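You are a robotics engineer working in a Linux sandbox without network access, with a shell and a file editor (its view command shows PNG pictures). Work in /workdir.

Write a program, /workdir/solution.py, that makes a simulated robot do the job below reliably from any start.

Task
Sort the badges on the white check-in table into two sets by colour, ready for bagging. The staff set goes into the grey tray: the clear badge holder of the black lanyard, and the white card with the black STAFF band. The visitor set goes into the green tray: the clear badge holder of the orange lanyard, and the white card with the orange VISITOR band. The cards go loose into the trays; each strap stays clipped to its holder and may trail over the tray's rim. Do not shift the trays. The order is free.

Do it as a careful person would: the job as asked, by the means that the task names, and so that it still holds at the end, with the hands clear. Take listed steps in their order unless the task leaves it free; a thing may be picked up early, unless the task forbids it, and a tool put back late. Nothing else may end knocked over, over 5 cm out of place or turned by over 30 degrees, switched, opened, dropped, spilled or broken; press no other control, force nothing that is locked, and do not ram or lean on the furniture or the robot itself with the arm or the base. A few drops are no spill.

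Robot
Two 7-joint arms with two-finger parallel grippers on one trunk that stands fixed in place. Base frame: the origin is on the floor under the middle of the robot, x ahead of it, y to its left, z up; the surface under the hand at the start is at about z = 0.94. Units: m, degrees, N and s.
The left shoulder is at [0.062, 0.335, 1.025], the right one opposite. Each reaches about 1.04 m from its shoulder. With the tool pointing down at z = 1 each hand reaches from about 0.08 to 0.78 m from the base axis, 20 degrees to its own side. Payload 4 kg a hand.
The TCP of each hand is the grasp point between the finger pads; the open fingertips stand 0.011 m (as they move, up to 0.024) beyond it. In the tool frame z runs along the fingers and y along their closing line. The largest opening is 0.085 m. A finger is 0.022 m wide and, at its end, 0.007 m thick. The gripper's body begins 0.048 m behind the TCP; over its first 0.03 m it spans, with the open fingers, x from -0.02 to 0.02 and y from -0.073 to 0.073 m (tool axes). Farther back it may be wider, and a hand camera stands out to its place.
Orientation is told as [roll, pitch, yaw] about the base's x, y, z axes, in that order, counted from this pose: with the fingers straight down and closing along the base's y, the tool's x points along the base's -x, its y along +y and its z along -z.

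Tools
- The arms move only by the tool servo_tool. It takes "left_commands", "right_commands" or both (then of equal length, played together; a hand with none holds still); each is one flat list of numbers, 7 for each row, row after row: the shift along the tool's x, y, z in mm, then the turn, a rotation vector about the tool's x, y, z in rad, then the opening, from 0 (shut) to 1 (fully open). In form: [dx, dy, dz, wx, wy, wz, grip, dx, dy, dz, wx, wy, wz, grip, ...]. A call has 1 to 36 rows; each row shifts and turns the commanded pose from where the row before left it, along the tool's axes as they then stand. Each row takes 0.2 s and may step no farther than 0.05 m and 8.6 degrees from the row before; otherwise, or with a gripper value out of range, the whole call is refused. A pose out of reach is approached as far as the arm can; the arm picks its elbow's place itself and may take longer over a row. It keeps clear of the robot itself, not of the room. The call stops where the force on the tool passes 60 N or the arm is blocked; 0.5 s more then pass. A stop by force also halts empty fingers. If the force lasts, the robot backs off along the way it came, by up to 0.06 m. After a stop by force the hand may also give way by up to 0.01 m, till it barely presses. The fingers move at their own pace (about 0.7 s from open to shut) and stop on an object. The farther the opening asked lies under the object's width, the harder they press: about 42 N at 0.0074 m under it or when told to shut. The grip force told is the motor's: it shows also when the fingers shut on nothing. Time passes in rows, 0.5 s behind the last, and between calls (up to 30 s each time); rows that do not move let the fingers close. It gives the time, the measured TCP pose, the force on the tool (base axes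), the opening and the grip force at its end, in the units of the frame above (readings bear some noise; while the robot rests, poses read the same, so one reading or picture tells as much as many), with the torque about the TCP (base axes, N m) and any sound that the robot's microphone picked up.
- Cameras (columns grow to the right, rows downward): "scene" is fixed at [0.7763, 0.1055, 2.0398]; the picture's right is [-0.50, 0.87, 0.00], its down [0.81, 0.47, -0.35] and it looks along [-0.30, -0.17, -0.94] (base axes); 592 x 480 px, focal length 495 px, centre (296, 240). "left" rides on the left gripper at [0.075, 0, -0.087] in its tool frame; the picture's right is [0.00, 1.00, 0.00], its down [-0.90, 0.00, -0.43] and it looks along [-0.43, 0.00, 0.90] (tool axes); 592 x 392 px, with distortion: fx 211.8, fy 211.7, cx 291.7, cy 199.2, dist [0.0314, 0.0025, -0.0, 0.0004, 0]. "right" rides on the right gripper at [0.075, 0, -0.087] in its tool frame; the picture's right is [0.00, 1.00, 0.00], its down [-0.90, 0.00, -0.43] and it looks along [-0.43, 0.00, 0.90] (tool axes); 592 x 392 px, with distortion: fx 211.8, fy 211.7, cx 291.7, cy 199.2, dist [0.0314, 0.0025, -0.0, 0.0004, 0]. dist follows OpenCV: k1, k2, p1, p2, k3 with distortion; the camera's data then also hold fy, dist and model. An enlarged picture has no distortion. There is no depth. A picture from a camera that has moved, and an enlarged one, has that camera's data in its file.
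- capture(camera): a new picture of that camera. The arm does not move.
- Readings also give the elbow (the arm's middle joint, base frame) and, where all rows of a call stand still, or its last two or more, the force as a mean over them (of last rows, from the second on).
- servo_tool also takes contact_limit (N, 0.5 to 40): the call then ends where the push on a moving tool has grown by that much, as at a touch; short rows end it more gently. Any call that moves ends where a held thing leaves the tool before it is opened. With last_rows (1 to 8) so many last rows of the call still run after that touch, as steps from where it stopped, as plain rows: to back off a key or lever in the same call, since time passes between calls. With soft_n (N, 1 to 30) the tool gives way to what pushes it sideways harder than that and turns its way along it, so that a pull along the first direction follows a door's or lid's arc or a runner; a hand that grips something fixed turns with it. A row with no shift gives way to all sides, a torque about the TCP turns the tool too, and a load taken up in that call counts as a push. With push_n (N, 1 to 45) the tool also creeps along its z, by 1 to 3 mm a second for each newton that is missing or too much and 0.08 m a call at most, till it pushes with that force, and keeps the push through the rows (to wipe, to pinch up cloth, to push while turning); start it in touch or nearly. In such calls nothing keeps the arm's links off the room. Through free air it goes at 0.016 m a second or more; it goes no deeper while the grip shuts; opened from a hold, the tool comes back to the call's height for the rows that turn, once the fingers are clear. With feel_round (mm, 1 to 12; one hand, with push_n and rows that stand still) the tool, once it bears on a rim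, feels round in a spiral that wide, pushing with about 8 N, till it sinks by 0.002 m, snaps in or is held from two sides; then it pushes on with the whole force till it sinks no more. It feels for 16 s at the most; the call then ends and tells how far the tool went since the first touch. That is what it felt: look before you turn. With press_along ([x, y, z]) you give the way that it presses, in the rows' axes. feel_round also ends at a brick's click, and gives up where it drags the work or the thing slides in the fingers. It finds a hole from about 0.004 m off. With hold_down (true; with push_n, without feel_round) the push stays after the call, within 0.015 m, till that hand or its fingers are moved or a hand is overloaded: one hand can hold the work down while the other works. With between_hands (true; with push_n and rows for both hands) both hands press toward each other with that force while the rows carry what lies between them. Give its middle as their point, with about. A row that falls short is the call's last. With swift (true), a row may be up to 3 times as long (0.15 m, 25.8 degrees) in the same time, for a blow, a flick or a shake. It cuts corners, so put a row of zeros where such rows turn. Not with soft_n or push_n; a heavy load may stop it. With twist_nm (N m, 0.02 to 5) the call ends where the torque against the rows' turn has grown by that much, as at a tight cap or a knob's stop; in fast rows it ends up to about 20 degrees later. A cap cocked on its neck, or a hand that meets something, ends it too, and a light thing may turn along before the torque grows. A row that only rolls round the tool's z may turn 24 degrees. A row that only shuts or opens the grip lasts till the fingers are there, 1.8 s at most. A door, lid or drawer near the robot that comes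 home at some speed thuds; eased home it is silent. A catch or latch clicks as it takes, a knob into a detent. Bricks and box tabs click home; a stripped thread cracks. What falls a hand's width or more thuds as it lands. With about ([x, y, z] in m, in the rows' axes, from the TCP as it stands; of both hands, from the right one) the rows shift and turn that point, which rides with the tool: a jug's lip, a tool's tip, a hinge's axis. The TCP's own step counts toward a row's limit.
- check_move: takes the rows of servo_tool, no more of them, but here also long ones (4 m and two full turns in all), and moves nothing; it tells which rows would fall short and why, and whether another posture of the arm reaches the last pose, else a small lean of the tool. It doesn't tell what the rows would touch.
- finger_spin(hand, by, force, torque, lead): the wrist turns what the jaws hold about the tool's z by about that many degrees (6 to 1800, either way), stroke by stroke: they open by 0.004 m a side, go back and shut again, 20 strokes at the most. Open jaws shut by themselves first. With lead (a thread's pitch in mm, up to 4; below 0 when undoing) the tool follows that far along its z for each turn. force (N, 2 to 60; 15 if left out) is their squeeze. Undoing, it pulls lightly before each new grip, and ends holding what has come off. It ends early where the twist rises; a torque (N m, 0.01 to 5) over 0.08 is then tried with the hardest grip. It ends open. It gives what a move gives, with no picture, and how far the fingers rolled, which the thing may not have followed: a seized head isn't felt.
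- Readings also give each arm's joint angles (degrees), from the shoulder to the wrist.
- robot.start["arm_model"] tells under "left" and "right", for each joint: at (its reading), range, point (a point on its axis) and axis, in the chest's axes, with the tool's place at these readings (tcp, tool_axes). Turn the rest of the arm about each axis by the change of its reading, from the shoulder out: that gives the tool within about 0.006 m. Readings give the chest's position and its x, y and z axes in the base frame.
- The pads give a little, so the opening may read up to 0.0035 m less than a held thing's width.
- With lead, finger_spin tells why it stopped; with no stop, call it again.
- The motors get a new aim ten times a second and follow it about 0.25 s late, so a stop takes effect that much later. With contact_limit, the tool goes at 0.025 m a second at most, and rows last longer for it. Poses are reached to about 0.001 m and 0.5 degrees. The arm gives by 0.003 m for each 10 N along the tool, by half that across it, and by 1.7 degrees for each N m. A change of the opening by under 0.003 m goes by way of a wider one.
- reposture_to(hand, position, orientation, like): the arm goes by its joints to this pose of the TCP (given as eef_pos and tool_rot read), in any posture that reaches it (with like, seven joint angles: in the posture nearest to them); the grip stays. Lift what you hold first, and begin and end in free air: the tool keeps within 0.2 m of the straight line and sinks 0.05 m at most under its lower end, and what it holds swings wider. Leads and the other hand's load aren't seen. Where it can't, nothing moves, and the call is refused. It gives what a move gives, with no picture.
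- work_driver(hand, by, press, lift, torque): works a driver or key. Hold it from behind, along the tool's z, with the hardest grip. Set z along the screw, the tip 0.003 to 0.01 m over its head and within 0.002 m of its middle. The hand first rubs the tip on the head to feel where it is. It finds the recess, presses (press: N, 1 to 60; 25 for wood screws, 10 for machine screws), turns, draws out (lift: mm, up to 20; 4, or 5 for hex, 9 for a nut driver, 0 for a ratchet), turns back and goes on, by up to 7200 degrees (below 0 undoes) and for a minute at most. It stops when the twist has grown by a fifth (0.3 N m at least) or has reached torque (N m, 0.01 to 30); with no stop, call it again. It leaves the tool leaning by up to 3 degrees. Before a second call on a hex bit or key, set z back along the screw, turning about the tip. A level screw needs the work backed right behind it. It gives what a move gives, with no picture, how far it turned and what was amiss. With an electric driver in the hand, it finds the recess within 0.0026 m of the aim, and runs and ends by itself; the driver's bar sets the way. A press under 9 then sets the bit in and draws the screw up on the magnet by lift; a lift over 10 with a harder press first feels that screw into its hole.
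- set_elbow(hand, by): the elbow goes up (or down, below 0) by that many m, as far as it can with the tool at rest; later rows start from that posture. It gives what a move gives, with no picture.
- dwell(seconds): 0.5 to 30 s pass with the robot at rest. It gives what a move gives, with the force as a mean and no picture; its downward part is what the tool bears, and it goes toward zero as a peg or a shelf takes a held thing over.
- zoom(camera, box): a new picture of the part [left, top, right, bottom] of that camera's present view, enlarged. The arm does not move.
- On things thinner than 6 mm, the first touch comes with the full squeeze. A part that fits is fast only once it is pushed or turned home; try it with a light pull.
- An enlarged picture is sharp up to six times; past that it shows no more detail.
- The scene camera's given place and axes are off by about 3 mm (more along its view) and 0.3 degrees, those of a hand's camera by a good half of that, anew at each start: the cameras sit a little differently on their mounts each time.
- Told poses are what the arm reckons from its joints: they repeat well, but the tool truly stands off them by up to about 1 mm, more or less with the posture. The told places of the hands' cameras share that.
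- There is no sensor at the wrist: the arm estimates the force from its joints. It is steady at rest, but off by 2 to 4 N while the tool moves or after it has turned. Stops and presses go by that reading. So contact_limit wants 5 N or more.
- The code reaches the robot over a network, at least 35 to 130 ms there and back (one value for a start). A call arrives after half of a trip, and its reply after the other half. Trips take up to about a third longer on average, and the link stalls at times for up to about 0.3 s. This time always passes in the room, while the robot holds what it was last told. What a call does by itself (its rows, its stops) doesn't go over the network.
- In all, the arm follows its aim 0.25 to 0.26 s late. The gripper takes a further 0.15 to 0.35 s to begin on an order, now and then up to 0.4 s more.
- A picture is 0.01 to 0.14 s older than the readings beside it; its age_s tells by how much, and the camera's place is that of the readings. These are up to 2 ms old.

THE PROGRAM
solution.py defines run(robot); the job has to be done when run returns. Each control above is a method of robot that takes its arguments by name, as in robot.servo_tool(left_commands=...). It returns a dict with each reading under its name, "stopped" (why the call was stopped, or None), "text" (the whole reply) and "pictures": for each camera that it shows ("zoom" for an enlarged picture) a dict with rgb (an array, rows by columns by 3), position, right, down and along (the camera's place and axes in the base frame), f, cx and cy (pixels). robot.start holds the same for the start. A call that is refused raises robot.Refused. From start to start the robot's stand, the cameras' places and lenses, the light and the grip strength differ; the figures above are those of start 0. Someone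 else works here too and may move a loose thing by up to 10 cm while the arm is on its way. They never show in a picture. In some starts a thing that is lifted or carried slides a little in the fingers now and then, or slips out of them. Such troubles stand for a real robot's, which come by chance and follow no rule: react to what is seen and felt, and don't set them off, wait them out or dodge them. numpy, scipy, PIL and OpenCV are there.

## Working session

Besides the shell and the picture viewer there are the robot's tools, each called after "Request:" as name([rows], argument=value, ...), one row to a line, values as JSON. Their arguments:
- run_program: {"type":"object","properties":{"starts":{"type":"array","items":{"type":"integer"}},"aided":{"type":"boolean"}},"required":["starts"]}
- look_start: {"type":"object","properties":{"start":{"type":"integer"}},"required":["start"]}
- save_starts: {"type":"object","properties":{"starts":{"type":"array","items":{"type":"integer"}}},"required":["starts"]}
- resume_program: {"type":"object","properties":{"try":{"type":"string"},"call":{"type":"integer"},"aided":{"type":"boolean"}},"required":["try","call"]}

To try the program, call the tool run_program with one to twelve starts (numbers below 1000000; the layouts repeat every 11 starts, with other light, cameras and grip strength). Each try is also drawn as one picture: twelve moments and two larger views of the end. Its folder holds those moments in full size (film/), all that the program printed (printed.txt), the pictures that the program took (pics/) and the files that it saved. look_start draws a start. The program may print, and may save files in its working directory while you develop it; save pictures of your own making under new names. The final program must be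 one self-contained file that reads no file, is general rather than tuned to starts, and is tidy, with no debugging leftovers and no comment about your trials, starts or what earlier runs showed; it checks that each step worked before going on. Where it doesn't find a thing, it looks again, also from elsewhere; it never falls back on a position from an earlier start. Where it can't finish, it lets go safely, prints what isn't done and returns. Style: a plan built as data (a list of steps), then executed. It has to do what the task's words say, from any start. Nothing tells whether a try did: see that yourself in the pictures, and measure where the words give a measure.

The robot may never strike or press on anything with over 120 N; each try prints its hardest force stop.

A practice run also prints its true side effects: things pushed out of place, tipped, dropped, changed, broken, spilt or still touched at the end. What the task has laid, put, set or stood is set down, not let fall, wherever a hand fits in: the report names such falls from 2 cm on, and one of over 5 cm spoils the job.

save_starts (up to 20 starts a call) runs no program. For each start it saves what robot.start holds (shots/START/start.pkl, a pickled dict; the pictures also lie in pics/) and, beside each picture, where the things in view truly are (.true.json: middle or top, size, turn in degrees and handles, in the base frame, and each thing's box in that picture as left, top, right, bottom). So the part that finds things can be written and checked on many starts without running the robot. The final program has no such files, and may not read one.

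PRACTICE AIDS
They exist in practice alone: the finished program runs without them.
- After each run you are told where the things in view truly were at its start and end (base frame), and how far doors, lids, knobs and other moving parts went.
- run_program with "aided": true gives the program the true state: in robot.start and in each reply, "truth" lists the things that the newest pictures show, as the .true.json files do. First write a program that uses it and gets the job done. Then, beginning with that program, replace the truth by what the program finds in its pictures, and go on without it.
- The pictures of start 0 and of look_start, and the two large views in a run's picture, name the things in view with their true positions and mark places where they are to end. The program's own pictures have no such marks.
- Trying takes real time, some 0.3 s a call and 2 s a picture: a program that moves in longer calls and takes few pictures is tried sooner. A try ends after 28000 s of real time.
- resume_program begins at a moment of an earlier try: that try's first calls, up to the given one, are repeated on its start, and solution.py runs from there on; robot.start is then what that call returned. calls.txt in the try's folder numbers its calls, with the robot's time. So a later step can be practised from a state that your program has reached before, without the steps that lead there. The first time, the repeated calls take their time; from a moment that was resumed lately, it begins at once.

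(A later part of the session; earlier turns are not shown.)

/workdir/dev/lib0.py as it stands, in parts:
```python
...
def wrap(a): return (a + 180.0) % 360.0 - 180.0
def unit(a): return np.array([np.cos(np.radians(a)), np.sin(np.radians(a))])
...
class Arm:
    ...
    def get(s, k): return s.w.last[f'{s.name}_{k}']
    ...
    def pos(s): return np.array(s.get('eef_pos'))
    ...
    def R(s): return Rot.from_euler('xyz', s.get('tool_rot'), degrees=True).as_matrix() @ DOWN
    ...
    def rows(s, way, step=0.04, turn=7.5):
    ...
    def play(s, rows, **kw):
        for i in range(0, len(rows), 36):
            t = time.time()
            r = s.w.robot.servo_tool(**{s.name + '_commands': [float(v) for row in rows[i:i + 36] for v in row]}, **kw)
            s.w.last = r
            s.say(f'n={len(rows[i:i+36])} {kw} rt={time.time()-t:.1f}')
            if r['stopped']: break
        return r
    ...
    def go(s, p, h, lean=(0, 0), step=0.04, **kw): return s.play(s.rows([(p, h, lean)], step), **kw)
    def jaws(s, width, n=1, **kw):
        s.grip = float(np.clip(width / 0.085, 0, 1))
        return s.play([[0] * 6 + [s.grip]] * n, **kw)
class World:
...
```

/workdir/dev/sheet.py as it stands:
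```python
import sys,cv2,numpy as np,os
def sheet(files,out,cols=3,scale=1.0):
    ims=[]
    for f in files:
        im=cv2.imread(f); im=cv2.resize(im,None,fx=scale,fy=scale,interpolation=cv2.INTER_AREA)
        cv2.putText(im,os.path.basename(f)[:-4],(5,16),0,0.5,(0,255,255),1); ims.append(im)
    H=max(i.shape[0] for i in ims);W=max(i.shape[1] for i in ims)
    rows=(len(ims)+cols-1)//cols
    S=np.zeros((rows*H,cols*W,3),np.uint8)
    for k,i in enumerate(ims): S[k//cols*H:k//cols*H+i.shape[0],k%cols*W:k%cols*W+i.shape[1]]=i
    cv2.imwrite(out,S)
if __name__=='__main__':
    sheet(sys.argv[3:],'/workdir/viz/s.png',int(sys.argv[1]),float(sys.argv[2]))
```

Request:
run_program(starts=[0], aided=true)

```text
start 0: the program ran to its end; ended at 115 s after 109 calls; force stops 0; side effects: none; picture: runs/003_start0/film.png
truly, at the start (base frame, m): long black lanyard's badge holder middle [0.476, -0.29, 0.942], turned -81.0 degrees; packed tray middle [0.77, -0.17, 0.965], turned 0.0 degrees; orange lanyard's badge holder middle [0.235, -0.03, 0.942], turned -180.0 degrees; returns tray middle [0.68, 0.17, 0.965], turned -90.0 degrees; access card middle [0.29, 0.1, 0.94], turned -90.0 degrees; access card middle [0.29, 0.22, 0.94], turned -90.0 degrees; orange lanyard middle [0.288, -0.139, 0.945], its own corners [[0.291, -0.094, 0.941], [0.31, -0.088, 0.943], [0.292, -0.094, 0.943], [0.31, -0.087, 0.941]], 76% lying open; tape crimp middle [0.296, -0.076, 0.943], turned to 8.8 degrees (shut -170.0, open 170.0); swivel ring middle [0.289, -0.058, 0.944], turned to -0.0 degrees (shut 0.0, open 360.0); tape crimp middle [0.469, -0.197, 0.942], turned to -5.9 degrees (shut -170.0, open 170.0); swivel ring middle [0.469, -0.216, 0.943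], turned to -0.0 degrees (shut 0.0, open 360.0); snap hook middle [0.283, -0.038, 0.943], turned to -71.0 degrees (shut -76.0, open 75.0); snap hook middle [0.469, -0.237, 0.943], turned to -9.3 degrees (shut -75.0, open 75.0); long black lanyard middle [0.576, -0.088, 0.943], its own corners [[0.479, -0.181, 0.941], [0.479, -0.181, 0.943], [0.459, -0.181, 0.943], [0.459, -0.181, 0.941]], 61% lying open
truly, at the end (base frame, m): long black lanyard's badge holder middle [0.476, -0.29, 0.942], turned -81.0 degrees; packed tray middle [0.77, -0.17, 0.965], turned 0.0 degrees; orange lanyard's badge holder middle [0.235, -0.03, 0.942], turned -180.0 degrees; returns tray middle [0.68, 0.17, 0.965], turned -90.0 degrees; access card middle [0.29, 0.1, 0.94], turned -90.0 degrees; access card middle [0.309, 0.22, 0.94], turned -90.0 degrees; orange lanyard middle [0.288, -0.139, 0.945], its own corners [[0.291, -0.094, 0.941], [0.31, -0.088, 0.943], [0.292, -0.094, 0.943], [0.31, -0.087, 0.941]], 76% lying open; tape crimp middle [0.296, -0.076, 0.943], turned to 8.8 degrees (shut -170.0, open 170.0); snap hook middle [0.283, -0.038, 0.943], turned to -71.0 degrees (shut -76.0, open 75.0); swivel ring middle [0.289, -0.058, 0.944], turned to -0.0 degrees (shut 0.0, open 360.0); tape crimp middle [0.469, -0.197, 0.942], turned to -5.9 degrees (shut -170.0, open 170.0); swivel ring middle [0.469, -0.216, 0.943], turned to -0.0 degrees (shut 0.0, open 360.0); snap hook middle [0.469, -0.237, 0.943], turned to -9.3 degrees (shut -75.0, open 75.0); long black lanyard middle [0.576, -0.088, 0.943], its own corners [[0.479, -0.181, 0.941], [0.479, -0.181, 0.943], [0.459, -0.181, 0.943], [0.459, -0.181, 0.941]], 61% lying open
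truly, parts that move: tape crimp turns from -170 (shut) to 170 (open) degrees: 8.8 at the start, 8.8 to 8.8 on the way, 8.8 at the end; swivel ring turns from 0 (shut) to 360 (open) degrees: -0 at the start, -0 to -0 on the way, -0 at the end; tape crimp turns from -170 (shut) to 170 (open) degrees: -5.9 at the start, -5.9 to -5.9 on the way, -5.9 at the end; swivel ring turns from 0 (shut) to 360 (open) degrees: -0 at the start, -0 to -0 on the way, -0 at the end; snap hook turns from -76 (shut) to 75 (open) degrees: -71 at the start, -71 to -71 on the way, -71 at the end; snap hook turns from -75 (shut) to 75 (open) degrees: -9.3 at the start, -9.3 to -9.3 on the way, -9.3 at the end
[14.1, 0.9, -10.0, 122.2, 0.3, 56.9, 65.5] stop None
[104.1] left n=1 {} rt=1.1 pos [0.3044, 0.2195, 0.964] rot [0.1, -0.1, 90.1] F [-1.2, 0.3, 2.7] M [-0.03, -0.09, 0.02] w 0.064 gf 0.0 q [14.2, 1.1, -10.1, 122.2, 0.3, 56.9, 65.5] stop None
[104.8] left n=1 {} rt=0.6 pos [0.3034, 0.2207, 0.9878] rot [0.0, 0.0, 90.2] F [0.4, -3.1, -0.9] M [0.55, -0.01, 0.08] w 0.064 gf 0.0 q [13.9, -1.1, -9.8, 119.3, -0.2, 61.8, 66.2] stop None
===== 0.001 0.049
    T access card [0.308, 0.221, 0.94] -90.0 0 [0.94, 0.941]
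[105.6] left n=1 {} rt=0.5 pos [0.3079, 0.2211, 0.9669] rot [0.1, -0.1, 89.6] F [-2.1, -2.0, 0.3] M [0.35, -0.17, 0.2] w 0.064 gf 0.0 q [13.8, 1.2, -9.8, 121.4, 0.3, 57.6, 66.6] stop None
[107.7] left n=9 {'contact_limit': 6} rt=0.9 pos [0.3083, 0.2203, 0.958] rot [-0.1, 0.3, 90.1] F [1.5, 1.8, 1.6] M [-0.18, 0.26, -0.05] w 0.064 gf 0.2 q [13.7, 1.8, -9.8, 122.7, 0.1, 55.3, 66.4] stop stopped in row 7 (left hand): the force on the tool changed by as much as was asked; the commanded pose now lies on the row's line, as far along as the tool got
[108.4] left n=1 {} rt=0.4 pos [0.3079, 0.2213, 0.9591] rot [-0.2, 0.4, 90.1] F [0.3, 0.2, 1.1] M [-0.01, 0.01, -0.09] w 0.064 gf 0.0 q [13.6, 1.5, -9.7, 122.8, 0.0, 55.4, 66.6] stop None
[109.8] left n=1 {} rt=0.8 pos [0.3078, 0.2208, 0.9617] rot [-0.2, 0.3, 90.1] F [-0.3, 0.4, 5.8] M [0.01, 0.08, -0.16] w 0.0492 gf 1.0 q [13.7, 1.3, -9.7, 122.4, 0.0, 56.0, 66.6] stop None
[110.7] left n=2 {} rt=0.8 pos [0.3079, 0.2208, 0.9617] rot [-0.2, 0.3, 90.1] F [-0.3, 0.4, 5.7] M [0.02, 0.05, -0.18] w 0.0492 gf 0.2 q [13.7, 1.3, -9.7, 122.4, 0.0, 56.0, 66.6] stop None
    T access card [0.308, 0.22, 0.94] -90.0 0 [0.94, 0.941]
[112.5] left n=6 {} rt=0.9 pos [0.308, 0.221, 0.9774] rot [-0.3, 0.4, 90.1] F [0.7, 1.0, -1.8] M [-0.23, 0.16, -0.25] w 0.0492 gf 0.1 q [13.5, -0.1, -9.6, 120.4, -0.3, 59.3, 67.0] stop None
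    T access card [0.308, 0.221, 0.94] -90.0 0 [0.94, 0.941]
[113.3] left n=1 {} rt=0.4 pos [0.3077, 0.221, 0.9616] rot [0.0, -0.1, 90.1] F [1.7, 0.4, 3.7] M [-0.08, 0.2, -0.03] w 0.0492 gf 0.1 q [13.8, 1.6, -9.9, 122.1, 0.4, 56.4, 65.9] stop None
[114.5] left n=1 {} rt=0.6 pos [0.308, 0.2209, 0.9606] rot [0.0, -0.1, 90.1] F [2.3, 0.0, 0.1] M [-0.05, 0.31, -0.12] w 0.064 gf 0.0 q [13.8, 1.7, -9.9, 122.3, 0.4, 56.1, 65.9] stop None
[115.2] left n=1 {} rt=0.4 pos [0.3079, 0.2209, 0.9901] rot [-0.1, 0.0, 90.1] F [2.2, 1.8, -1.7] M [-0.16, 0.22, 0.0] w 0.064 gf 0.0 q [13.6, -0.9, -9.8, 118.5, -0.1, 62.3, 66.6] stop None
```

```bash
cd /workdir && cat $(ls -d runs/* | tail -1)/printed.txt | sed -e 's/ q \[[^]]*\]//' -e 's/ M \[[^]]*\]//' -e 's/ rt=[0-9.]*//' | cut -c1-190
```

```text
[3.0] left n=12 {} pos [0.2898, 0.2201, 0.9999] rot [0.2, -0.1, 90.2] F [0.9, 0.3, 2.0] w 0.0643 gf 0.2 stop None
===== 0.0 0.0
    T access card [0.29, 0.22, 0.94] -90.0 0 [0.94, 0.941]
[3.8] left n=1 {} pos [0.2905, 0.2197, 0.9676] rot [0.0, 0.2, 89.6] F [-0.1, 1.2, 4.0] w 0.0643 gf 0.0 stop None
[5.8] left n=9 {'contact_limit': 6} pos [0.2891, 0.2198, 0.9581] rot [-0.4, 0.0, 90.1] F [1.5, -1.9, -0.3] w 0.0643 gf 0.6 stop stopped in row 7 (left hand): the force on the tool changed by
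[6.5] left n=1 {} pos [0.2891, 0.2198, 0.9581] rot [-0.4, 0.0, 90.1] F [1.4, -2.3, -0.8] w 0.0643 gf 0.1 stop None
[8.5] left n=1 {} pos [0.2905, 0.2192, 0.9643] rot [-0.4, 0.2, 89.9] F [0.2, -0.3, 13.6] w 0.0 gf 31.8 stop None
[9.4] left n=2 {} pos [0.2906, 0.2192, 0.9643] rot [-0.4, 0.2, 89.9] F [0.4, -0.3, 13.7] w 0.0 gf 32.3 stop None
    T access card [0.294, 0.22, 0.94] -90.0 0 [0.94, 0.941]
[11.3] left n=6 {} pos [0.2897, 0.22, 0.9684] rot [-0.1, 0.1, 90.0] F [1.8, 0.5, -3.2] w 0.0 gf 31.4 stop stopped in row 6 (left hand): the held thing left the tool; the commanded pose is no
    T access card [0.293, 0.22, 0.94] -90.0 0 [0.94, 0.941]
[12.1] left n=1 {} pos [0.2898, 0.22, 0.9644] rot [-0.1, 0.1, 90.0] F [0.2, 1.3, 5.3] w 0.0 gf 32.2 stop None
[14.1] left n=1 {} pos [0.2898, 0.22, 0.9644] rot [-0.1, 0.1, 90.0] F [1.2, -0.5, -2.7] w 0.064 gf 0.0 stop None
[14.8] left n=1 {} pos [0.29, 0.2198, 0.9875] rot [-0.2, 0.1, 90.0] F [2.5, -0.7, -2.4] w 0.064 gf 0.1 stop None
===== 0.001 0.0
    T access card [0.292, 0.22, 0.94] -90.0 0 [0.94, 0.941]
[15.6] left n=1 {} pos [0.2919, 0.2203, 0.9667] rot [0.2, -0.4, 90.0] F [1.7, -0.4, -1.3] w 0.064 gf 0.0 stop None
[17.7] left n=9 {'contact_limit': 6} pos [0.2922, 0.2199, 0.9578] rot [0.1, -0.3, 90.0] F [-0.7, 2.2, 0.6] w 0.064 gf 0.4 stop stopped in row 8 (left hand): the force on the tool changed by 
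[18.4] left n=1 {} pos [0.2922, 0.2201, 0.959] rot [0.1, -0.3, 90.0] F [-0.5, 0.9, -0.7] w 0.064 gf 0.0 stop None
[21.0] left n=1 {} pos [0.2919, 0.2191, 0.9641] rot [-0.2, 0.1, 89.7] F [-2.7, 1.1, 14.5] w 0.0 gf 32.1 stop None
[21.9] left n=2 {} pos [0.2921, 0.2191, 0.9641] rot [-0.3, 0.1, 89.7] F [-2.4, 1.4, 14.0] w 0.0 gf 32.1 stop None
    T access card [0.297, 0.22, 0.94] -90.0 0 [0.94, 0.941]
[23.6] left n=6 {} pos [0.2919, 0.2204, 0.9667] rot [-0.1, 0.1, 89.8] F [-1.0, -0.8, -0.4] w 0.0 gf 33.5 stop stopped in row 6 (left hand): the held thing left the tool; the commanded pose i
    T access card [0.296, 0.221, 0.94] -90.0 0 [0.94, 0.941]
[24.4] left n=1 {} pos [0.292, 0.2204, 0.9644] rot [-0.2, 0.1, 89.8] F [-2.7, -0.8, 6.4] w 0.0 gf 32.4 stop None
[26.2] left n=1 {} pos [0.292, 0.2203, 0.9642] rot [-0.1, 0.1, 89.8] F [-1.5, -2.8, -0.6] w 0.0643 gf 0.1 stop None
[26.9] left n=1 {} pos [0.2922, 0.2203, 0.9881] rot [-0.3, 0.1, 90.3] F [0.3, 0.9, 0.4] w 0.0643 gf 0.1 stop None
===== 0.0015 0.0
    T access card [0.294, 0.22, 0.94] -90.0 0 [0.94, 0.941]
[27.7] left n=1 {} pos [0.2935, 0.2192, 0.9669] rot [0.2, -0.4, 89.8] F [-0.5, 0.7, -0.6] w 0.0643 gf 0.0 stop None
[29.9] left n=9 {'contact_limit': 6} pos [0.2951, 0.2197, 0.9579] rot [0.2, 0.0, 89.8] F [0.7, -0.9, -0.8] w 0.0643 gf 0.0 stop stopped in row 8 (left hand): the force on the tool changed by
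[30.6] left n=1 {} pos [0.2944, 0.2205, 0.9592] rot [0.3, 0.0, 89.8] F [1.4, -0.4, -2.6] w 0.0643 gf 0.0 stop None
[32.4] left n=1 {} pos [0.2957, 0.2195, 0.9644] rot [0.0, 0.3, 90.0] F [-1.2, 0.6, 8.6] w 0.0 gf 32.0 stop None
[33.3] left n=2 {} pos [0.2957, 0.2193, 0.9644] rot [-0.1, 0.0, 90.0] F [-1.6, 1.4, 8.7] w 0.0 gf 32.3 stop None
    T access card [0.295, 0.22, 0.94] -90.0 0 [0.94, 0.941]
[34.9] left n=6 {} pos [0.2949, 0.2195, 0.9669] rot [0.2, -0.1, 90.0] F [-0.3, -0.3, 0.0] w 0.0 gf 30.8 stop stopped in row 6 (left hand): the held thing left the tool; the commanded pose is
    T access card [0.294, 0.22, 0.94] -90.0 0 [0.94, 0.941]
[35.7] left n=1 {} pos [0.2945, 0.2202, 0.9646] rot [-0.1, 0.0, 90.0] F [1.1, 0.7, 6.0] w 0.0 gf 32.1 stop None
[37.7] left n=1 {} pos [0.2943, 0.2202, 0.9645] rot [-0.1, 0.0, 90.0] F [-0.3, 0.2, 0.1] w 0.064 gf 0.1 stop None
[38.5] left n=1 {} pos [0.2932, 0.2205, 0.987] rot [-0.2, 0.0, 90.0] F [0.5, 0.0, -0.8] w 0.064 gf 0.0 stop None
===== 0.002 0.0
    T access card [0.292, 0.22, 0.94] -90.0 0 [0.94, 0.941]
[39.2] left n=1 {} pos [0.2924, 0.2195, 0.9674] rot [0.4, 0.1, 90.0] F [0.3, -0.4, 1.0] w 0.064 gf 0.1 stop None
[41.4] left n=9 {'contact_limit': 6} pos [0.2927, 0.2197, 0.9581] rot [0.0, 0.1, 89.9] F [0.7, -0.4, 0.3] w 0.064 gf 0.4 stop stopped in row 8 (left hand): the force on the tool changed by a
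[42.2] left n=1 {} pos [0.2922, 0.2208, 0.9602] rot [0.0, 0.1, 89.9] F [0.5, -0.7, -0.8] w 0.064 gf 0.0 stop None
[44.8] left n=1 {} pos [0.2915, 0.2195, 0.9643] rot [-0.2, 0.1, 89.9] F [-3.0, 1.3, 12.1] w 0.0 gf 31.3 stop None
[45.7] left n=2 {} pos [0.2917, 0.2195, 0.9643] rot [-0.2, 0.1, 89.9] F [-2.4, 1.2, 12.1] w 0.0 gf 31.4 stop None
    T access card [0.302, 0.22, 0.94] -90.0 0 [0.94, 0.941]
[47.4] left n=6 {} pos [0.2916, 0.2198, 0.9676] rot [-0.1, 0.0, 89.9] F [-1.1, 0.1, 2.1] w 0.0 gf 31.5 stop stopped in row 6 (left hand): the held thing left the tool; the commanded pose is 
    T access card [0.301, 0.221, 0.94] -90.0 0 [0.94, 0.941]
[48.2] left n=1 {} pos [0.2919, 0.2197, 0.9643] rot [-0.2, 0.0, 89.9] F [-2.2, 1.6, 10.0] w 0.0 gf 32.3 stop None
[50.2] left n=1 {} pos [0.2918, 0.2197, 0.9642] rot [-0.1, 0.0, 89.9] F [-0.1, 0.2, 0.0] w 0.064 gf 0.0 stop None
[50.9] left n=1 {} pos [0.2924, 0.22, 0.9876] rot [-0.2, 0.0, 89.9] F [-0.9, -0.6, -0.7] w 0.064 gf 0.0 stop None
===== 0.001 0.046
    T access card [0.299, 0.221, 0.94] -90.0 0 [0.94, 0.941]
[51.7] left n=1 {} pos [0.2991, 0.222, 0.9673] rot [0.5, 0.1, 90.4] F [0.1, -1.9, 0.9] w 0.064 gf 0.1 stop None
[54.0] left n=9 {'contact_limit': 6} pos [0.2988, 0.2209, 0.9579] rot [0.0, -0.1, 90.2] F [0.4, 0.5, -1.1] w 0.064 gf 0.5 stop stopped in row 8 (left hand): the force on the tool changed by 
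[54.7] left n=1 {} pos [0.2987, 0.2208, 0.9589] rot [0.0, -0.1, 90.2] F [0.1, 0.3, -2.3] w 0.064 gf 0.1 stop None
[56.3] left n=1 {} pos [0.299, 0.2204, 0.962] rot [-0.1, -0.1, 89.7] F [-1.2, 0.5, 5.4] w 0.0464 gf 1.0 stop None
[57.2] left n=2 {} pos [0.299, 0.2204, 0.962] rot [-0.1, -0.1, 89.7] F [-1.0, 0.3, 5.3] w 0.0464 gf 1.2 stop None
    T access card [0.301, 0.22, 0.94] -90.0 0 [0.94, 0.941]
[59.0] left n=6 {} pos [0.2994, 0.2209, 0.977] rot [-0.1, -0.1, 89.8] F [1.0, 1.3, -0.2] w 0.046 gf 0.0 stop None
    T access card [0.301, 0.22, 0.94] -90.0 0 [0.94, 0.941]
[59.8] left n=1 {} pos [0.2986, 0.2204, 0.962] rot [-0.1, -0.1, 90.2] F [0.7, 2.6, 2.7] w 0.046 gf 0.2 stop None
[61.4] left n=1 {} pos [0.2984, 0.2203, 0.9622] rot [-0.1, -0.1, 90.2] F [0.7, 1.3, -1.6] w 0.064 gf 0.0 stop None
[62.1] left n=1 {} pos [0.3, 0.2219, 0.9885] rot [0.1, 0.2, 90.2] F [0.0, 0.1, -1.3] w 0.064 gf 0.0 stop None
===== 0.0 0.046
    T access card [0.301, 0.22, 0.94] -90.0 0 [0.94, 0.941]
[62.9] left n=1 {} pos [0.3003, 0.2195, 0.9677] rot [0.0, -0.1, 89.7] F [-1.2, 1.9, 0.7] w 0.064 gf 0.0 stop None
[65.2] left n=9 {'contact_limit': 6} pos [0.3009, 0.2206, 0.9579] rot [0.0, -0.1, 89.7] F [0.2, 0.5, -1.9] w 0.064 gf 0.3 stop stopped in row 8 (left hand): the force on the tool changed by 
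[66.0] left n=1 {} pos [0.3009, 0.2205, 0.9579] rot [0.0, -0.1, 89.7] F [0.3, 0.4, -2.2] w 0.064 gf 0.0 stop None
[67.2] left n=1 {} pos [0.3008, 0.2199, 0.9616] rot [-0.1, -0.1, 90.2] F [-2.2, -0.1, 7.5] w 0.0467 gf 2.1 stop None
[68.1] left n=2 {} pos [0.301, 0.2199, 0.9616] rot [-0.1, -0.1, 90.2] F [-1.9, 0.1, 7.3] w 0.0467 gf 1.9 stop None
    T access card [0.302, 0.22, 0.94] -90.0 0 [0.94, 0.941]
[70.0] left n=6 {} pos [0.3011, 0.2206, 0.9761] rot [-0.1, -0.1, 90.3] F [0.2, -1.0, -1.2] w 0.046 gf 0.0 stop None
    T access card [0.301, 0.221, 0.94] -90.0 0 [0.94, 0.941]
[70.8] left n=1 {} pos [0.3007, 0.2197, 0.9623] rot [-0.1, -0.1, 89.6] F [-0.1, 0.3, 3.7] w 0.046 gf 0.4 stop None
[72.3] left n=1 {} pos [0.3006, 0.2196, 0.9624] rot [-0.1, -0.1, 89.7] F [0.1, 1.0, -0.2] w 0.064 gf 0.0 stop None
[73.1] left n=1 {} pos [0.3014, 0.2202, 0.9884] rot [0.3, 0.2, 90.2] F [1.1, -0.6, -3.3] w 0.064 gf 0.0 stop None
===== -0.001 0.0
    T access card [0.301, 0.22, 0.94] -90.0 0 [0.94, 0.941]
[73.9] left n=1 {} pos [0.3003, 0.2201, 0.9674] rot [0.0, -0.1, 89.6] F [0.6, -0.6, -2.1] w 0.064 gf 0.0 stop None
[76.0] left n=9 {'contact_limit': 6} pos [0.3012, 0.2205, 0.9578] rot [0.0, -0.1, 90.1] F [-0.8, 2.6, 0.6] w 0.0643 gf 0.4 stop stopped in row 8 (left hand): the force on the tool changed by
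[76.8] left n=1 {} pos [0.3013, 0.2205, 0.9578] rot [-0.1, -0.1, 90.1] F [-0.7, 2.4, 2.3] w 0.0643 gf 1.0 stop None
[82.3] left n=1 {} pos [0.3016, 0.2193, 0.9641] rot [-0.4, 0.2, 90.1] F [-2.7, 1.9, 17.7] w 0.0 gf 15.7 stop None
[83.2] left n=2 {} pos [0.3018, 0.2193, 0.9641] rot [-0.4, 0.2, 90.1] F [-2.5, 2.3, 17.8] w 0.0 gf 15.5 stop None
    T access card [0.306, 0.22, 0.94] -90.0 0 [0.94, 0.941]
[85.1] left n=6 {} pos [0.3012, 0.2205, 0.968] rot [-0.1, 0.1, 90.1] F [0.2, 1.5, -1.5] w 0.0 gf 0.1 stop stopped in row 6 (left hand): the held thing left the tool; the commanded pose is no
    T access card [0.306, 0.22, 0.94] -90.0 0 [0.94, 0.941]
[85.9] left n=1 {} pos [0.3014, 0.2201, 0.9645] rot [-0.3, 0.1, 90.2] F [0.3, 1.7, 7.9] w 0.0 gf 16.1 stop None
[87.9] left n=1 {} pos [0.3016, 0.22, 0.9645] rot [-0.1, 0.1, 90.1] F [0.5, -0.3, 0.6] w 0.0643 gf 0.1 stop None
[88.6] left n=1 {} pos [0.3007, 0.22, 0.9868] rot [-0.2, 0.1, 90.2] F [1.0, 0.9, 0.1] w 0.0643 gf 0.0 stop None
===== -0.002 0.0
    T access card [0.304, 0.22, 0.94] -90.0 0 [0.94, 0.941]
[89.4] left n=1 {} pos [0.3037, 0.2197, 0.9677] rot [0.2, -0.4, 89.6] F [0.4, 1.5, 0.9] w 0.0643 gf 0.2 stop None
[91.7] left n=9 {'contact_limit': 6} pos [0.3037, 0.2192, 0.9579] rot [-0.1, 0.1, 90.2] F [0.8, -1.1, 1.4] w 0.0643 gf 0.7 stop stopped in row 8 (left hand): the force on the tool changed by
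[92.4] left n=1 {} pos [0.3036, 0.2193, 0.9578] rot [-0.1, 0.1, 90.2] F [0.9, -3.4, 3.8] w 0.0643 gf 0.6 stop None
[98.0] left n=1 {} pos [0.3041, 0.219, 0.9639] rot [-0.4, 0.3, 90.1] F [-2.4, -0.8, 19.4] w 0.0 gf 12.5 stop None
[98.9] left n=2 {} pos [0.3043, 0.219, 0.9639] rot [-0.4, 0.3, 90.1] F [-2.2, -0.9, 19.3] w 0.0 gf 12.5 stop None
    T access card [0.307, 0.22, 0.94] -90.0 0 [0.94, 0.941]
[100.8] left n=6 {} pos [0.3034, 0.2205, 0.9695] rot [0.0, 0.3, 90.1] F [-1.4, -0.2, 0.8] w 0.0004 gf 0.1 stop stopped in row 6 (left hand): the held thing left the tool; the commanded pose 
    T access card [0.306, 0.221, 0.94] -90.0 0 [0.94, 0.941]
[102.3] left n=1 {} pos [0.3044, 0.2197, 0.9645] rot [0.0, -0.1, 90.2] F [-2.1, 1.9, 9.4] w 0.0 gf 31.6 stop None
[104.1] left n=1 {} pos [0.3044, 0.2195, 0.964] rot [0.1, -0.1, 90.1] F [-1.2, 0.3, 2.7] w 0.064 gf 0.0 stop None
[104.8] left n=1 {} pos [0.3034, 0.2207, 0.9878] rot [0.0, 0.0, 90.2] F [0.4, -3.1, -0.9] w 0.064 gf 0.0 stop None
===== 0.001 0.049
    T access card [0.308, 0.221, 0.94] -90.0 0 [0.94, 0.941]
[105.6] left n=1 {} pos [0.3079, 0.2211, 0.9669] rot [0.1, -0.1, 89.6] F [-2.1, -2.0, 0.3] w 0.064 gf 0.0 stop None
[107.7] left n=9 {'contact_limit': 6} pos [0.3083, 0.2203, 0.958] rot [-0.1, 0.3, 90.1] F [1.5, 1.8, 1.6] w 0.064 gf 0.2 stop stopped in row 7 (left hand): the force on the tool changed by a
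[108.4] left n=1 {} pos [0.3079, 0.2213, 0.9591] rot [-0.2, 0.4, 90.1] F [0.3, 0.2, 1.1] w 0.064 gf 0.0 stop None
[109.8] left n=1 {} pos [0.3078, 0.2208, 0.9617] rot [-0.2, 0.3, 90.1] F [-0.3, 0.4, 5.8] w 0.0492 gf 1.0 stop None
[110.7] left n=2 {} pos [0.3079, 0.2208, 0.9617] rot [-0.2, 0.3, 90.1] F [-0.3, 0.4, 5.7] w 0.0492 gf 0.2 stop None
    T access card [0.308, 0.22, 0.94] -90.0 0 [0.94, 0.941]
[112.5] left n=6 {} pos [0.308, 0.221, 0.9774] rot [-0.3, 0.4, 90.1] F [0.7, 1.0, -1.8] w 0.0492 gf 0.1 stop None
    T access card [0.308, 0.221, 0.94] -90.0 0 [0.94, 0.941]
[113.3] left n=1 {} pos [0.3077, 0.221, 0.9616] rot [0.0, -0.1, 90.1] F [1.7, 0.4, 3.7] w 0.0492 gf 0.1 stop None
[114.5] left n=1 {} pos [0.308, 0.2209, 0.9606] rot [0.0, -0.1, 90.1] F [2.3, 0.0, 0.1] w 0.064 gf 0.0 stop None
[115.2] left n=1 {} pos [0.3079, 0.2209, 0.9901] rot [-0.1, 0.0, 90.1] F [2.2, 1.8, -1.7] w 0.064 gf 0.0 stop None
```

```bash
cd /workdir && cat > dev/exp3.py <<'EOF'
Arm.say = lambda s, tag='': None
def find(robot, cam, name, near):
    r = robot.capture(camera=cam)
    c = [t for t in r['truth'] if name in t['name']]
    t = min(c, key=lambda t: np.linalg.norm(np.array(t['centre'][:2]) - near[:2]))
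    return np.array(t['centre']), t['yaw'], t['tilt']
def st(L): return f"z{L.pos[2]:.4f} r{L.get('tool_rot')[:2]} Fz{L.get('contact_force')[2]} My{L.get('moment')[1]} w{L.get('width')} g{L.get('gripper_force')}"
def run(robot):
    w = World(robot); L = w.left
    c = np.array([0.29, 0.22, 0.94]); yaw=-90
    L.grip = 0.060 / 0.085
    L.go([*c[:2], 1.0], -90)
    for roll in (0, 0.7, -0.7):
      for dz, sq in [(0.0, 0.053), (0.0, 0.052), (0.0, 0.051), (0.001, 0.052), (-0.0015, 0.052)]:
        c, yaw, _ = find(robot, 'left', 'card', c)
        if abs(wrap(yaw+90))>90: yaw+=180
        L.grip = 0.060 / 0.085
        ln=(roll,0)
        L.go([*c[:2], 0.966], yaw, ln)
        L.go([*c[:2], 0.952], yaw, ln, step=0.002, contact_limit=6)
        z = L.pos[2]; s0=st(L)
        if dz: L.play([[0,0,-dz*1000,0,0,0,L.grip]])
        L.jaws(sq, 3); s1=st(L)
        robot.zoom(camera='left', box=[232,190,352,270])
        r=L.play([[0,0,-1,0,0,0,L.grip]]*6+[[0,0,-4,0,0,0,L.grip]]*2); s2=st(L)
        c2,y2,t2=find(robot, 'left', 'card', c)
        print(roll,dz,sq,'|',s0,'|',s1,'|',s2,'|',np.round((c2-c)*1000),t2,'LEFT' if r['stopped'] else '', 'OK' if c2[2]>0.945 else 'fail')
        L.go([*c[:2], z+0.002], yaw, ln)
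        L.jaws(0.060)
        L.go([*c[:2], 0.97], yaw)
EOF
cat dev/lib0.py dev/exp3.py > solution.py
```

```text
(no output)
```

Request:
run_program(starts=[0], aided=true)

```text
start 0: the program ran to its end; ended at 144 s after 157 calls; force stops 0; side effects: none; picture: runs/004_start0/film.png
truly, at the start (base frame, m): long black lanyard's badge holder middle [0.476, -0.29, 0.942], turned -81.0 degrees; packed tray middle [0.77, -0.17, 0.965], turned 0.0 degrees; orange lanyard's badge holder middle [0.235, -0.03, 0.942], turned -180.0 degrees; returns tray middle [0.68, 0.17, 0.965], turned -90.0 degrees; access card middle [0.29, 0.1, 0.94], turned -90.0 degrees; access card middle [0.29, 0.22, 0.94], turned -90.0 degrees; orange lanyard middle [0.288, -0.139, 0.945], its own corners [[0.291, -0.094, 0.941], [0.31, -0.088, 0.943], [0.292, -0.094, 0.943], [0.31, -0.087, 0.941]], 76% lying open; tape crimp middle [0.296, -0.076, 0.943], turned to 8.8 degrees (shut -170.0, open 170.0); swivel ring middle [0.289, -0.058, 0.944], turned to -0.0 degrees (shut 0.0, open 360.0); tape crimp middle [0.469, -0.197, 0.942], turned to -5.9 degrees (shut -170.0, open 170.0); swivel ring middle [0.469, -0.216, 0.943], turned to -0.0 degrees (shut 0.0, open 360.0); snap hook middle [0.283, -0.038, 0.943], turned to -71.0 degrees (shut -76.0, open 75.0); snap hook middle [0.469, -0.237, 0.943], turned to -9.3 degrees (shut -75.0, open 75.0); long black lanyard middle [0.576, -0.088, 0.943], its own corners [[0.479, -0.181, 0.941], [0.479, -0.181, 0.943], [0.459, -0.181, 0.943], [0.459, -0.181, 0.941]], 61% lying open
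truly, at the end (base frame, m): long black lanyard's badge holder middle [0.476, -0.29, 0.942], turned -81.0 degrees; packed tray middle [0.77, -0.17, 0.965], turned 0.0 degrees; orange lanyard's badge holder middle [0.235, -0.03, 0.942], turned -180.0 degrees; returns tray middle [0.68, 0.17, 0.965], turned -90.0 degrees; access card middle [0.29, 0.1, 0.94], turned -90.0 degrees; access card middle [0.287, 0.222, 0.94], turned -90.0 degrees; orange lanyard middle [0.288, -0.139, 0.945], its own corners [[0.291, -0.094, 0.941], [0.31, -0.088, 0.943], [0.292, -0.094, 0.943], [0.31, -0.087, 0.941]], 76% lying open; tape crimp middle [0.296, -0.076, 0.943], turned to 8.8 degrees (shut -170.0, open 170.0); snap hook middle [0.283, -0.038, 0.943], turned to -71.0 degrees (shut -76.0, open 75.0); swivel ring middle [0.289, -0.058, 0.944], turned to -0.0 degrees (shut 0.0, open 360.0); tape crimp middle [0.469, -0.197, 0.942], turned to -5.9 degrees (shut -170.0, open 170.0); swivel ring middle [0.469, -0.216, 0.943], turned to -0.0 degrees (shut 0.0, open 360.0); snap hook middle [0.469, -0.237, 0.943], turned to -9.3 degrees (shut -75.0, open 75.0); long black lanyard middle [0.576, -0.088, 0.943], its own corners [[0.479, -0.181, 0.941], [0.479, -0.181, 0.943], [0.459, -0.181, 0.943], [0.459, -0.181, 0.941]], 61% lying open
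truly, parts that move: tape crimp turns from -170 (shut) to 170 (open) degrees: 8.8 at the start, 8.8 to 8.8 on the way, 8.8 at the end; swivel ring turns from 0 (shut) to 360 (open) degrees: -0 at the start, -0 to -0 on the way, -0 at the end; tape crimp turns from -170 (shut) to 170 (open) degrees: -5.9 at the start, -5.9 to -5.9 on the way, -5.9 at the end; swivel ring turns from 0 (shut) to 360 (open) degrees: -0 at the start, -0 to -0 on the way, -0 at the end; snap hook turns from -76 (shut) to 75 (open) degrees: -71 at the start, -71 to -71 on the way, -71 at the end; snap hook turns from -75 (shut) to 75 (open) degrees: -9.3 at the start, -9.3 to -9.3 on the way, -9.3 at the end
07 r[0.0, 0.0] Fz4.6 My0.18 w0.0524 g1.1 | z0.9729 r[-0.2, 0.0] Fz-2.1 My-0.13 w0.052 g0.0 | [-1.  0.  0.] 0  fail
0 0.0 0.051 | z0.9591 r[0.0, -0.1] Fz1.1 My-0.19 w0.06 g0.1 | z0.9610 r[0.0, 0.0] Fz5.9 My-0.05 w0.0512 g1.4 | z0.9728 r[-0.1, 0.0] Fz0.9 My0.16 w0.0508 g0.0 | [0. 0. 0.] 0  fail
0 0.001 0.052 | z0.9589 r[0.0, -0.1] Fz-0.1 My0.21 w0.06 g0.4 | z0.9610 r[-0.1, -0.1] Fz2.1 My0.08 w0.052 g0.3 | z0.9736 r[-0.1, -0.1] Fz1.7 My0.01 w0.052 g0.0 | [0. 0. 0.] 0  fail
0 -0.0015 0.052 | z0.9590 r[0.0, -0.1] Fz1.2 My-0.26 w0.06 g0.1 | z0.9605 r[-0.1, 0.1] Fz8.8 My-0.23 w0.0532 g1.3 | z0.9710 r[-0.1, 0.1] Fz-1.0 My-0.19 w0.0524 g0.1 | [0. 0. 0.] 0  fail
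0.7 0.0 0.053 | z0.9589 r[-0.5, -0.1] Fz-0.7 My0.34 w0.0608 g0.4 | z0.9602 r[-0.4, 0.0] Fz2.1 My0.12 w0.054 g0.7 | z0.9726 r[-0.5, -0.1] Fz-2.1 My0.02 w0.0536 g0.1 | [0. 0. 0.] 0  fail
0.7 0.0 0.052 | z0.9591 r[-0.5, -0.3] Fz2.1 My0.06 w0.0608 g0.5 | z0.9606 r[-0.6, -0.1] Fz5.2 My0.13 w0.0528 g0.6 | z0.9732 r[-0.8, -0.2] Fz0.4 My0.05 w0.0528 g0.1 | [1. 0. 0.] 0  fail
0.7 0.0 0.051 | z0.9590 r[-0.3, -0.3] Fz2.7 My0.08 w0.0608 g0.0 | z0.9609 r[-0.3, -0.2] Fz5.5 My0.3 w0.0508 g1.0 | z0.9727 r[-0.4, -0.3] Fz-1.4 My0.18 w0.0508 g0.1 | [1. 0. 0.] 0  fail
0.7 0.001 0.052 | z0.9591 r[-0.6, 0.1] Fz1.9 My0.28 w0.0608 g0.9 | z0.9610 r[-0.7, 0.1] Fz2.3 My0.24 w0.052 g0.0 | z0.9745 r[-0.8, 0.1] Fz-1.8 My0.18 w0.0516 g0.1 | [1. 0. 0.] 0  fail
0.7 -0.0015 0.052 | z0.9595 r[-0.7, -0.2] Fz1.3 My0.17 w0.0596 g0.1 | z0.9604 r[-0.3, 0.1] Fz7.4 My0.55 w0.0524 g2.4 | z0.9721 r[-0.8, 0.1] Fz0.5 My0.03 w0.052 g0.1 | [1. 0. 0.] 0  fail
-0.7 0.0 0.053 | z0.9593 r[0.3, 0.2] Fz0.6 My0.0 w0.06 g0.9 | z0.9606 r[0.6, 0.0] Fz2.9 My-0.12 w0.0536 g1.8 | z0.9729 r[1.0, 0.0] Fz1.4 My-0.05 w0.0532 g0.1 | [-1.  0.  0.] 0  fail
-0.7 0.0 0.052 | z0.9593 r[0.5, 0.1] Fz1.9 My-0.2 w0.06 g0.0 | z0.9605 r[0.3, 0.1] Fz4.1 My-0.07 w0.0524 g0.6 | z0.9727 r[0.5, 0.1] Fz-1.7 My-0.03 w0.052 g0.0 | [0. 1. 0.] 0  fail
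-0.7 0.0 0.051 | z0.9590 r[0.2, 0.1] Fz1.9 My0.13 w0.06 g0.8 | z0.9610 r[0.4, 0.3] Fz5.1 My0.0 w0.0512 g1.0 | z0.9730 r[0.6, 0.3] Fz-0.9 My0.18 w0.0512 g0.1 | [-1.  1.  0.] 0  fail
-0.7 0.001 0.052 | z0.9593 r[0.4, 0.0] Fz2.0 My0.09 w0.0604 g0.0 | z0.9609 r[0.4, 0.0] Fz2.2 My0.01 w0.0524 g0.2 | z0.9741 r[0.4, 0.0] Fz-0.9 My0.07 w0.052 g0.0 | [0. 0. 0.] 0  fail
-0.7 -0.0015 0.052 | z0.9589 r[0.2, 0.1] Fz0.8 My-0.05 w0.0604 g0.2 | z0.9605 r[0.4, 0.2] Fz7.2 My-0.12 w0.0532 g2.7 | z0.9717 r[0.8, 0.1] Fz0.1 My0.37 w0.0524 g0.1 | [-1.  0.  0.] 0  fail
```

```bash
cd /workdir && cat $(ls -d runs/* | tail -1)/printed.txt; python3 dev/sheet.py 3 0.8 $(ls $(ls -d runs/* | tail -1)/pics/*zoom.png | head -6)
```

```text
0 0.0 0.053 | z0.9588 r[0.0, 0.1] Fz1.1 My-0.05 w0.0604 g0.6 | z0.9604 r[0.0, 0.1] Fz3.0 My0.03 w0.0536 g0.7 | z0.9734 r[-0.1, 0.1] Fz-3.0 My0.03 w0.0532 g0.0 | [0. 0. 0.] 0  fail
0 0.0 0.052 | z0.9590 r[0.0, -0.2] Fz0.1 My0.07 w0.0604 g0.2 | z0.9607 r[0.0, 0.0] Fz4.6 My0.18 w0.0524 g1.1 | z0.9729 r[-0.2, 0.0] Fz-2.1 My-0.13 w0.052 g0.0 | [-1.  0.  0.] 0  fail
0 0.0 0.051 | z0.9591 r[0.0, -0.1] Fz1.1 My-0.19 w0.06 g0.1 | z0.9610 r[0.0, 0.0] Fz5.9 My-0.05 w0.0512 g1.4 | z0.9728 r[-0.1, 0.0] Fz0.9 My0.16 w0.0508 g0.0 | [0. 0. 0.] 0  fail
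0 0.001 0.052 | z0.9589 r[0.0, -0.1] Fz-0.1 My0.21 w0.06 g0.4 | z0.9610 r[-0.1, -0.1] Fz2.1 My0.08 w0.052 g0.3 | z0.9736 r[-0.1, -0.1] Fz1.7 My0.01 w0.052 g0.0 | [0. 0. 0.] 0  fail
0 -0.0015 0.052 | z0.9590 r[0.0, -0.1] Fz1.2 My-0.26 w0.06 g0.1 | z0.9605 r[-0.1, 0.1] Fz8.8 My-0.23 w0.0532 g1.3 | z0.9710 r[-0.1, 0.1] Fz-1.0 My-0.19 w0.0524 g0.1 | [0. 0. 0.] 0  fail
0.7 0.0 0.053 | z0.9589 r[-0.5, -0.1] Fz-0.7 My0.34 w0.0608 g0.4 | z0.9602 r[-0.4, 0.0] Fz2.1 My0.12 w0.054 g0.7 | z0.9726 r[-0.5, -0.1] Fz-2.1 My0.02 w0.0536 g0.1 | [0. 0. 0.] 0  fail
0.7 0.0 0.052 | z0.9591 r[-0.5, -0.3] Fz2.1 My0.06 w0.0608 g0.5 | z0.9606 r[-0.6, -0.1] Fz5.2 My0.13 w0.0528 g0.6 | z0.9732 r[-0.8, -0.2] Fz0.4 My0.05 w0.0528 g0.1 | [1. 0. 0.] 0  fail
0.7 0.0 0.051 | z0.9590 r[-0.3, -0.3] Fz2.7 My0.08 w0.0608 g0.0 | z0.9609 r[-0.3, -0.2] Fz5.5 My0.3 w0.0508 g1.0 | z0.9727 r[-0.4, -0.3] Fz-1.4 My0.18 w0.0508 g0.1 | [1. 0. 0.] 0  fail
0.7 0.001 0.052 | z0.9591 r[-0.6, 0.1] Fz1.9 My0.28 w0.0608 g0.9 | z0.9610 r[-0.7, 0.1] Fz2.3 My0.24 w0.052 g0.0 | z0.9745 r[-0.8, 0.1] Fz-1.8 My0.18 w0.0516 g0.1 | [1. 0. 0.] 0  fail
0.7 -0.0015 0.052 | z0.9595 r[-0.7, -0.2] Fz1.3 My0.17 w0.0596 g0.1 | z0.9604 r[-0.3, 0.1] Fz7.4 My0.55 w0.0524 g2.4 | z0.9721 r[-0.8, 0.1] Fz0.5 My0.03 w0.052 g0.1 | [1. 0. 0.] 0  fail
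-0.7 0.0 0.053 | z0.9593 r[0.3, 0.2] Fz0.6 My0.0 w0.06 g0.9 | z0.9606 r[0.6, 0.0] Fz2.9 My-0.12 w0.0536 g1.8 | z0.9729 r[1.0, 0.0] Fz1.4 My-0.05 w0.0532 g0.1 | [-1.  0.  0.] 0  fail
-0.7 0.0 0.052 | z0.9593 r[0.5, 0.1] Fz1.9 My-0.2 w0.06 g0.0 | z0.9605 r[0.3, 0.1] Fz4.1 My-0.07 w0.0524 g0.6 | z0.9727 r[0.5, 0.1] Fz-1.7 My-0.03 w0.052 g0.0 | [0. 1. 0.] 0  fail
-0.7 0.0 0.051 | z0.9590 r[0.2, 0.1] Fz1.9 My0.13 w0.06 g0.8 | z0.9610 r[0.4, 0.3] Fz5.1 My0.0 w0.0512 g1.0 | z0.9730 r[0.6, 0.3] Fz-0.9 My0.18 w0.0512 g0.1 | [-1.  1.  0.] 0  fail
-0.7 0.001 0.052 | z0.9593 r[0.4, 0.0] Fz2.0 My0.09 w0.0604 g0.0 | z0.9609 r[0.4, 0.0] Fz2.2 My0.01 w0.0524 g0.2 | z0.9741 r[0.4, 0.0] Fz-0.9 My0.07 w0.052 g0.0 | [0. 0. 0.] 0  fail
-0.7 -0.0015 0.052 | z0.9589 r[0.2, 0.1] Fz0.8 My-0.05 w0.0604 g0.2 | z0.9605 r[0.4, 0.2] Fz7.2 My-0.12 w0.0532 g2.7 | z0.9717 r[0.8, 0.1] Fz0.1 My0.37 w0.0524 g0.1 | [-1.  0.  0.] 0  fail
```

View /workdir/viz/s.png

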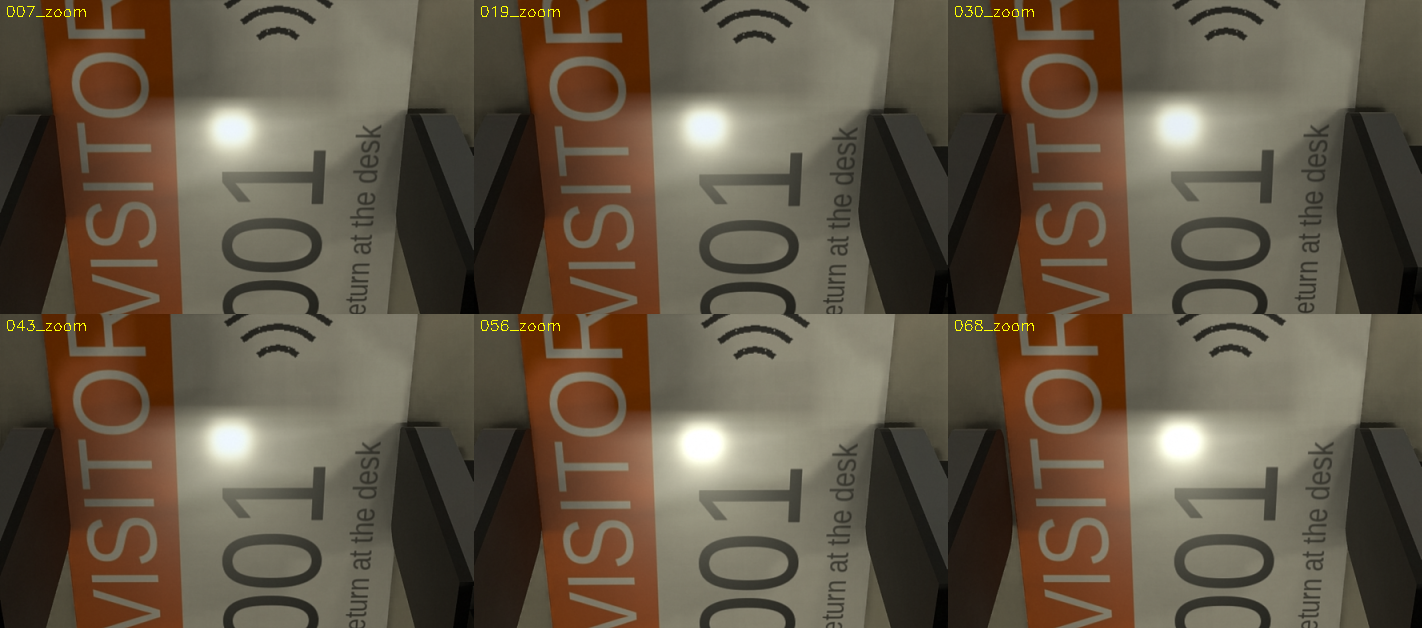

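```bash
cd /workdir && cat > dev/geo.py <<'EOF'
import numpy as np, cv2, pickle, json
def project(pic, P):
    P=np.asarray(P,float); d=P-np.array(pic['position'])
    z=d@np.array(pic['along']); x=d@np.array(pic['right'])/z; y=d@np.array(pic['down'])/z
    if pic.get('dist') is not None:
        k1,k2,p1,p2,k3=pic['dist']; r=x*x+y*y; g=1+r*(k1+r*(k2+r*k3))
        x,y=x*g+2*p1*x*y+p2*(r+2*x*x), y*g+p1*(r+2*y*y)+2*p2*x*y
    return np.stack([pic['cx']+pic['f']*x,pic['cy']+pic.get('fy',pic['f'])*y],-1)
def top(pic,x0,x1,y0,y1,res,z=0.94):
    X,Y=np.meshgrid(np.arange(x0,x1,res),np.arange(y0,y1,res),indexing='ij')
    uv=project(pic,np.stack([X,Y,np.full_like(X,z)],-1)).astype(np.float32)
    return cv2.remap(pic['rgb'],uv[...,0],uv[...,1],cv2.INTER_LINEAR)
def load(f):
    p=json.load(open(f[:-4]+'.json')); p={k:(np.array(v) if isinstance(v,list) else v) for k,v in p.items()}; p['rgb']=cv2.imread(f)[...,::-1].copy(); return p
EOF
python3 -c "
import sys; sys.path.insert(0,'dev')
from geo import *
for i in (0,3,6,9,2):
    d=pickle.load(open(f'shots/{i}/start.pkl','rb'))
    t=top(d['pictures']['left'],0.17,0.35,0.12,0.2,0.001).mean((1,2))
    print(i,0.17+0.001*(np.argmax(np.diff(t))+.5))
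"
cat > dev/exp4.py <<'EOF'
say=Arm.say
Arm.say = lambda s, tag='': None
def find(robot, cam, name, near):
    r = robot.capture(camera=cam)
    c = [t for t in r['truth'] if name in t['name']]
    t = min(c, key=lambda t: np.linalg.norm(np.array(t['centre'][:2]) - near[:2]))
    return np.array(t['centre']), t['yaw'], t['tilt']
def st(L): return f"p{L.pos} r{L.get('tool_rot')[:2]} F{L.get('contact_force')} w{L.get('width')} g{L.get('gripper_force')} {(L.w.last['stopped'] or '')[:70]}"
def run(robot):
    w = World(robot); L = w.left; R=w.right
    c = np.array([0.29, 0.22, 0.94]); yaw=-90
    L.grip = 0.060 / 0.085
    L.go([*c[:2], 1.0], -90)
    for pitch,push,sq in [(0,15,0.051),(0,25,0.049),(4,8,0.051),(15,8,0.051),(15,20,0.049)]:
        c, yaw, _ = find(robot, 'left', 'card', c)
        if abs(wrap(yaw+90))>90: yaw+=180
        L.grip = 0.060 / 0.085
        ln=(0,pitch)
        L.go([*c[:2], 0.969], yaw, ln)
        L.go([*c[:2], 0.952], yaw, ln, step=0.002, contact_limit=6)
        z = L.pos[2]
        L.play([[0]*6+[L.grip]]*5+[[0]*6+[sq/0.085]]*8, push_n=push); L.grip=sq/0.085; s1=st(L)
        r=L.play([[0,0,-2,0,0,0,L.grip]]*6+[[0,0,-4,0,0,0,L.grip]]*2); s2=st(L)
        c2,y2,t2=find(robot, 'left', 'card', c)
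        print(pitch,push,sq,'|',s1,'|',s2,'|',np.round((c2-c)*1000),t2, 'OK' if c2[2]>0.945 else 'fail')
        L.go([*c[:2], z+0.003], yaw, ln)
        L.jaws(0.060)
        L.go([*c[:2], 0.97], yaw)
    c, yaw, _ = find(robot, 'left', 'card', c)
    if abs(wrap(yaw+90))>90: yaw+=180
    L.grip=0.028/0.085
    p=c[:2]+0.02*unit(yaw)
    L.go([*p,0.975],yaw); L.jaws(0.028)
    L.go([*p,0.955],yaw,step=0.002,contact_limit=6); print('touch',st(L))
    z=L.pos[2]
    L.play([[0]*6+[L.grip]]*3+L.rows([([0.29+0.02,c[1],z],0,(0,0))],step=0.01,turn=6),push_n=6); print('turn',st(L),find(robot,'left','card',c))
    L.play([[0]*6+[L.grip]]*3+L.rows([([0.222+0.02,c[1],z],0,(0,0))],step=0.008,turn=6),push_n=6); print('slide',st(L),find(robot,'left','card',c))
    L.go([0.242,c[1],0.99],0,step=0.01)
    c, yaw, _ = find(robot, 'left', 'card', c); print(c,yaw)
    if abs(wrap(yaw))>90: yaw+=180
    L.jaws(0.07)
    p=np.array([0.194,c[1]])
    L.go([*p,0.975],yaw)
    L.go([*p,0.952],yaw,step=0.003,contact_limit=6); print('down',st(L),find(robot,'left','card',c))
    L.jaws(0.051); print('grip',st(L),find(robot,'left','card',c))
    L.go([*p,0.99],yaw,step=0.01); print('lift',st(L),find(robot,'left','card',c))
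    L.go([0.45,0.2,0.99],0); print('carry',st(L),find(robot,'left','card',L.pos))
    L.jaws(0.046); print('harder',st(L),find(robot,'left','card',L.pos))
    # holder
    c,yaw,_=find(robot,'right','black lanyard\'s',np.array([0.47,-0.29]))
    R.go([*c[:2],1.04],yaw); robot.capture(camera='right')
    R.go([*c[:2],0.965],yaw)
    R.go([*c[:2],0.945],yaw,step=0.002,contact_limit=6); print('touch',st(R))
    R.jaws(0.067); print('grip',st(R),find(robot,'right','holder',c))
    R.go([*c[:2],0.99],yaw,step=0.005); print('lift',st(R),find(robot,'right','holder',c))
    R.go([*c[:2],1.04],yaw,step=0.015); print('lift',st(R),find(robot,'right','holder',c))
EOF
cat dev/lib0.py dev/exp4.py > solution.py
```

```text
0 0.2005
3 0.1955
6 0.1985
9 0.3005
2 0.2995
```

```bash
cd /workdir && sed -i -e 's/0.222+0.02/0.210+0.02/' -e 's/0.242,c/0.230,c/' -e 's/0.194,c/0.184,c/' dev/exp4.py && cat dev/lib0.py dev/exp4.py > solution.py
```

```text
(no output)
```

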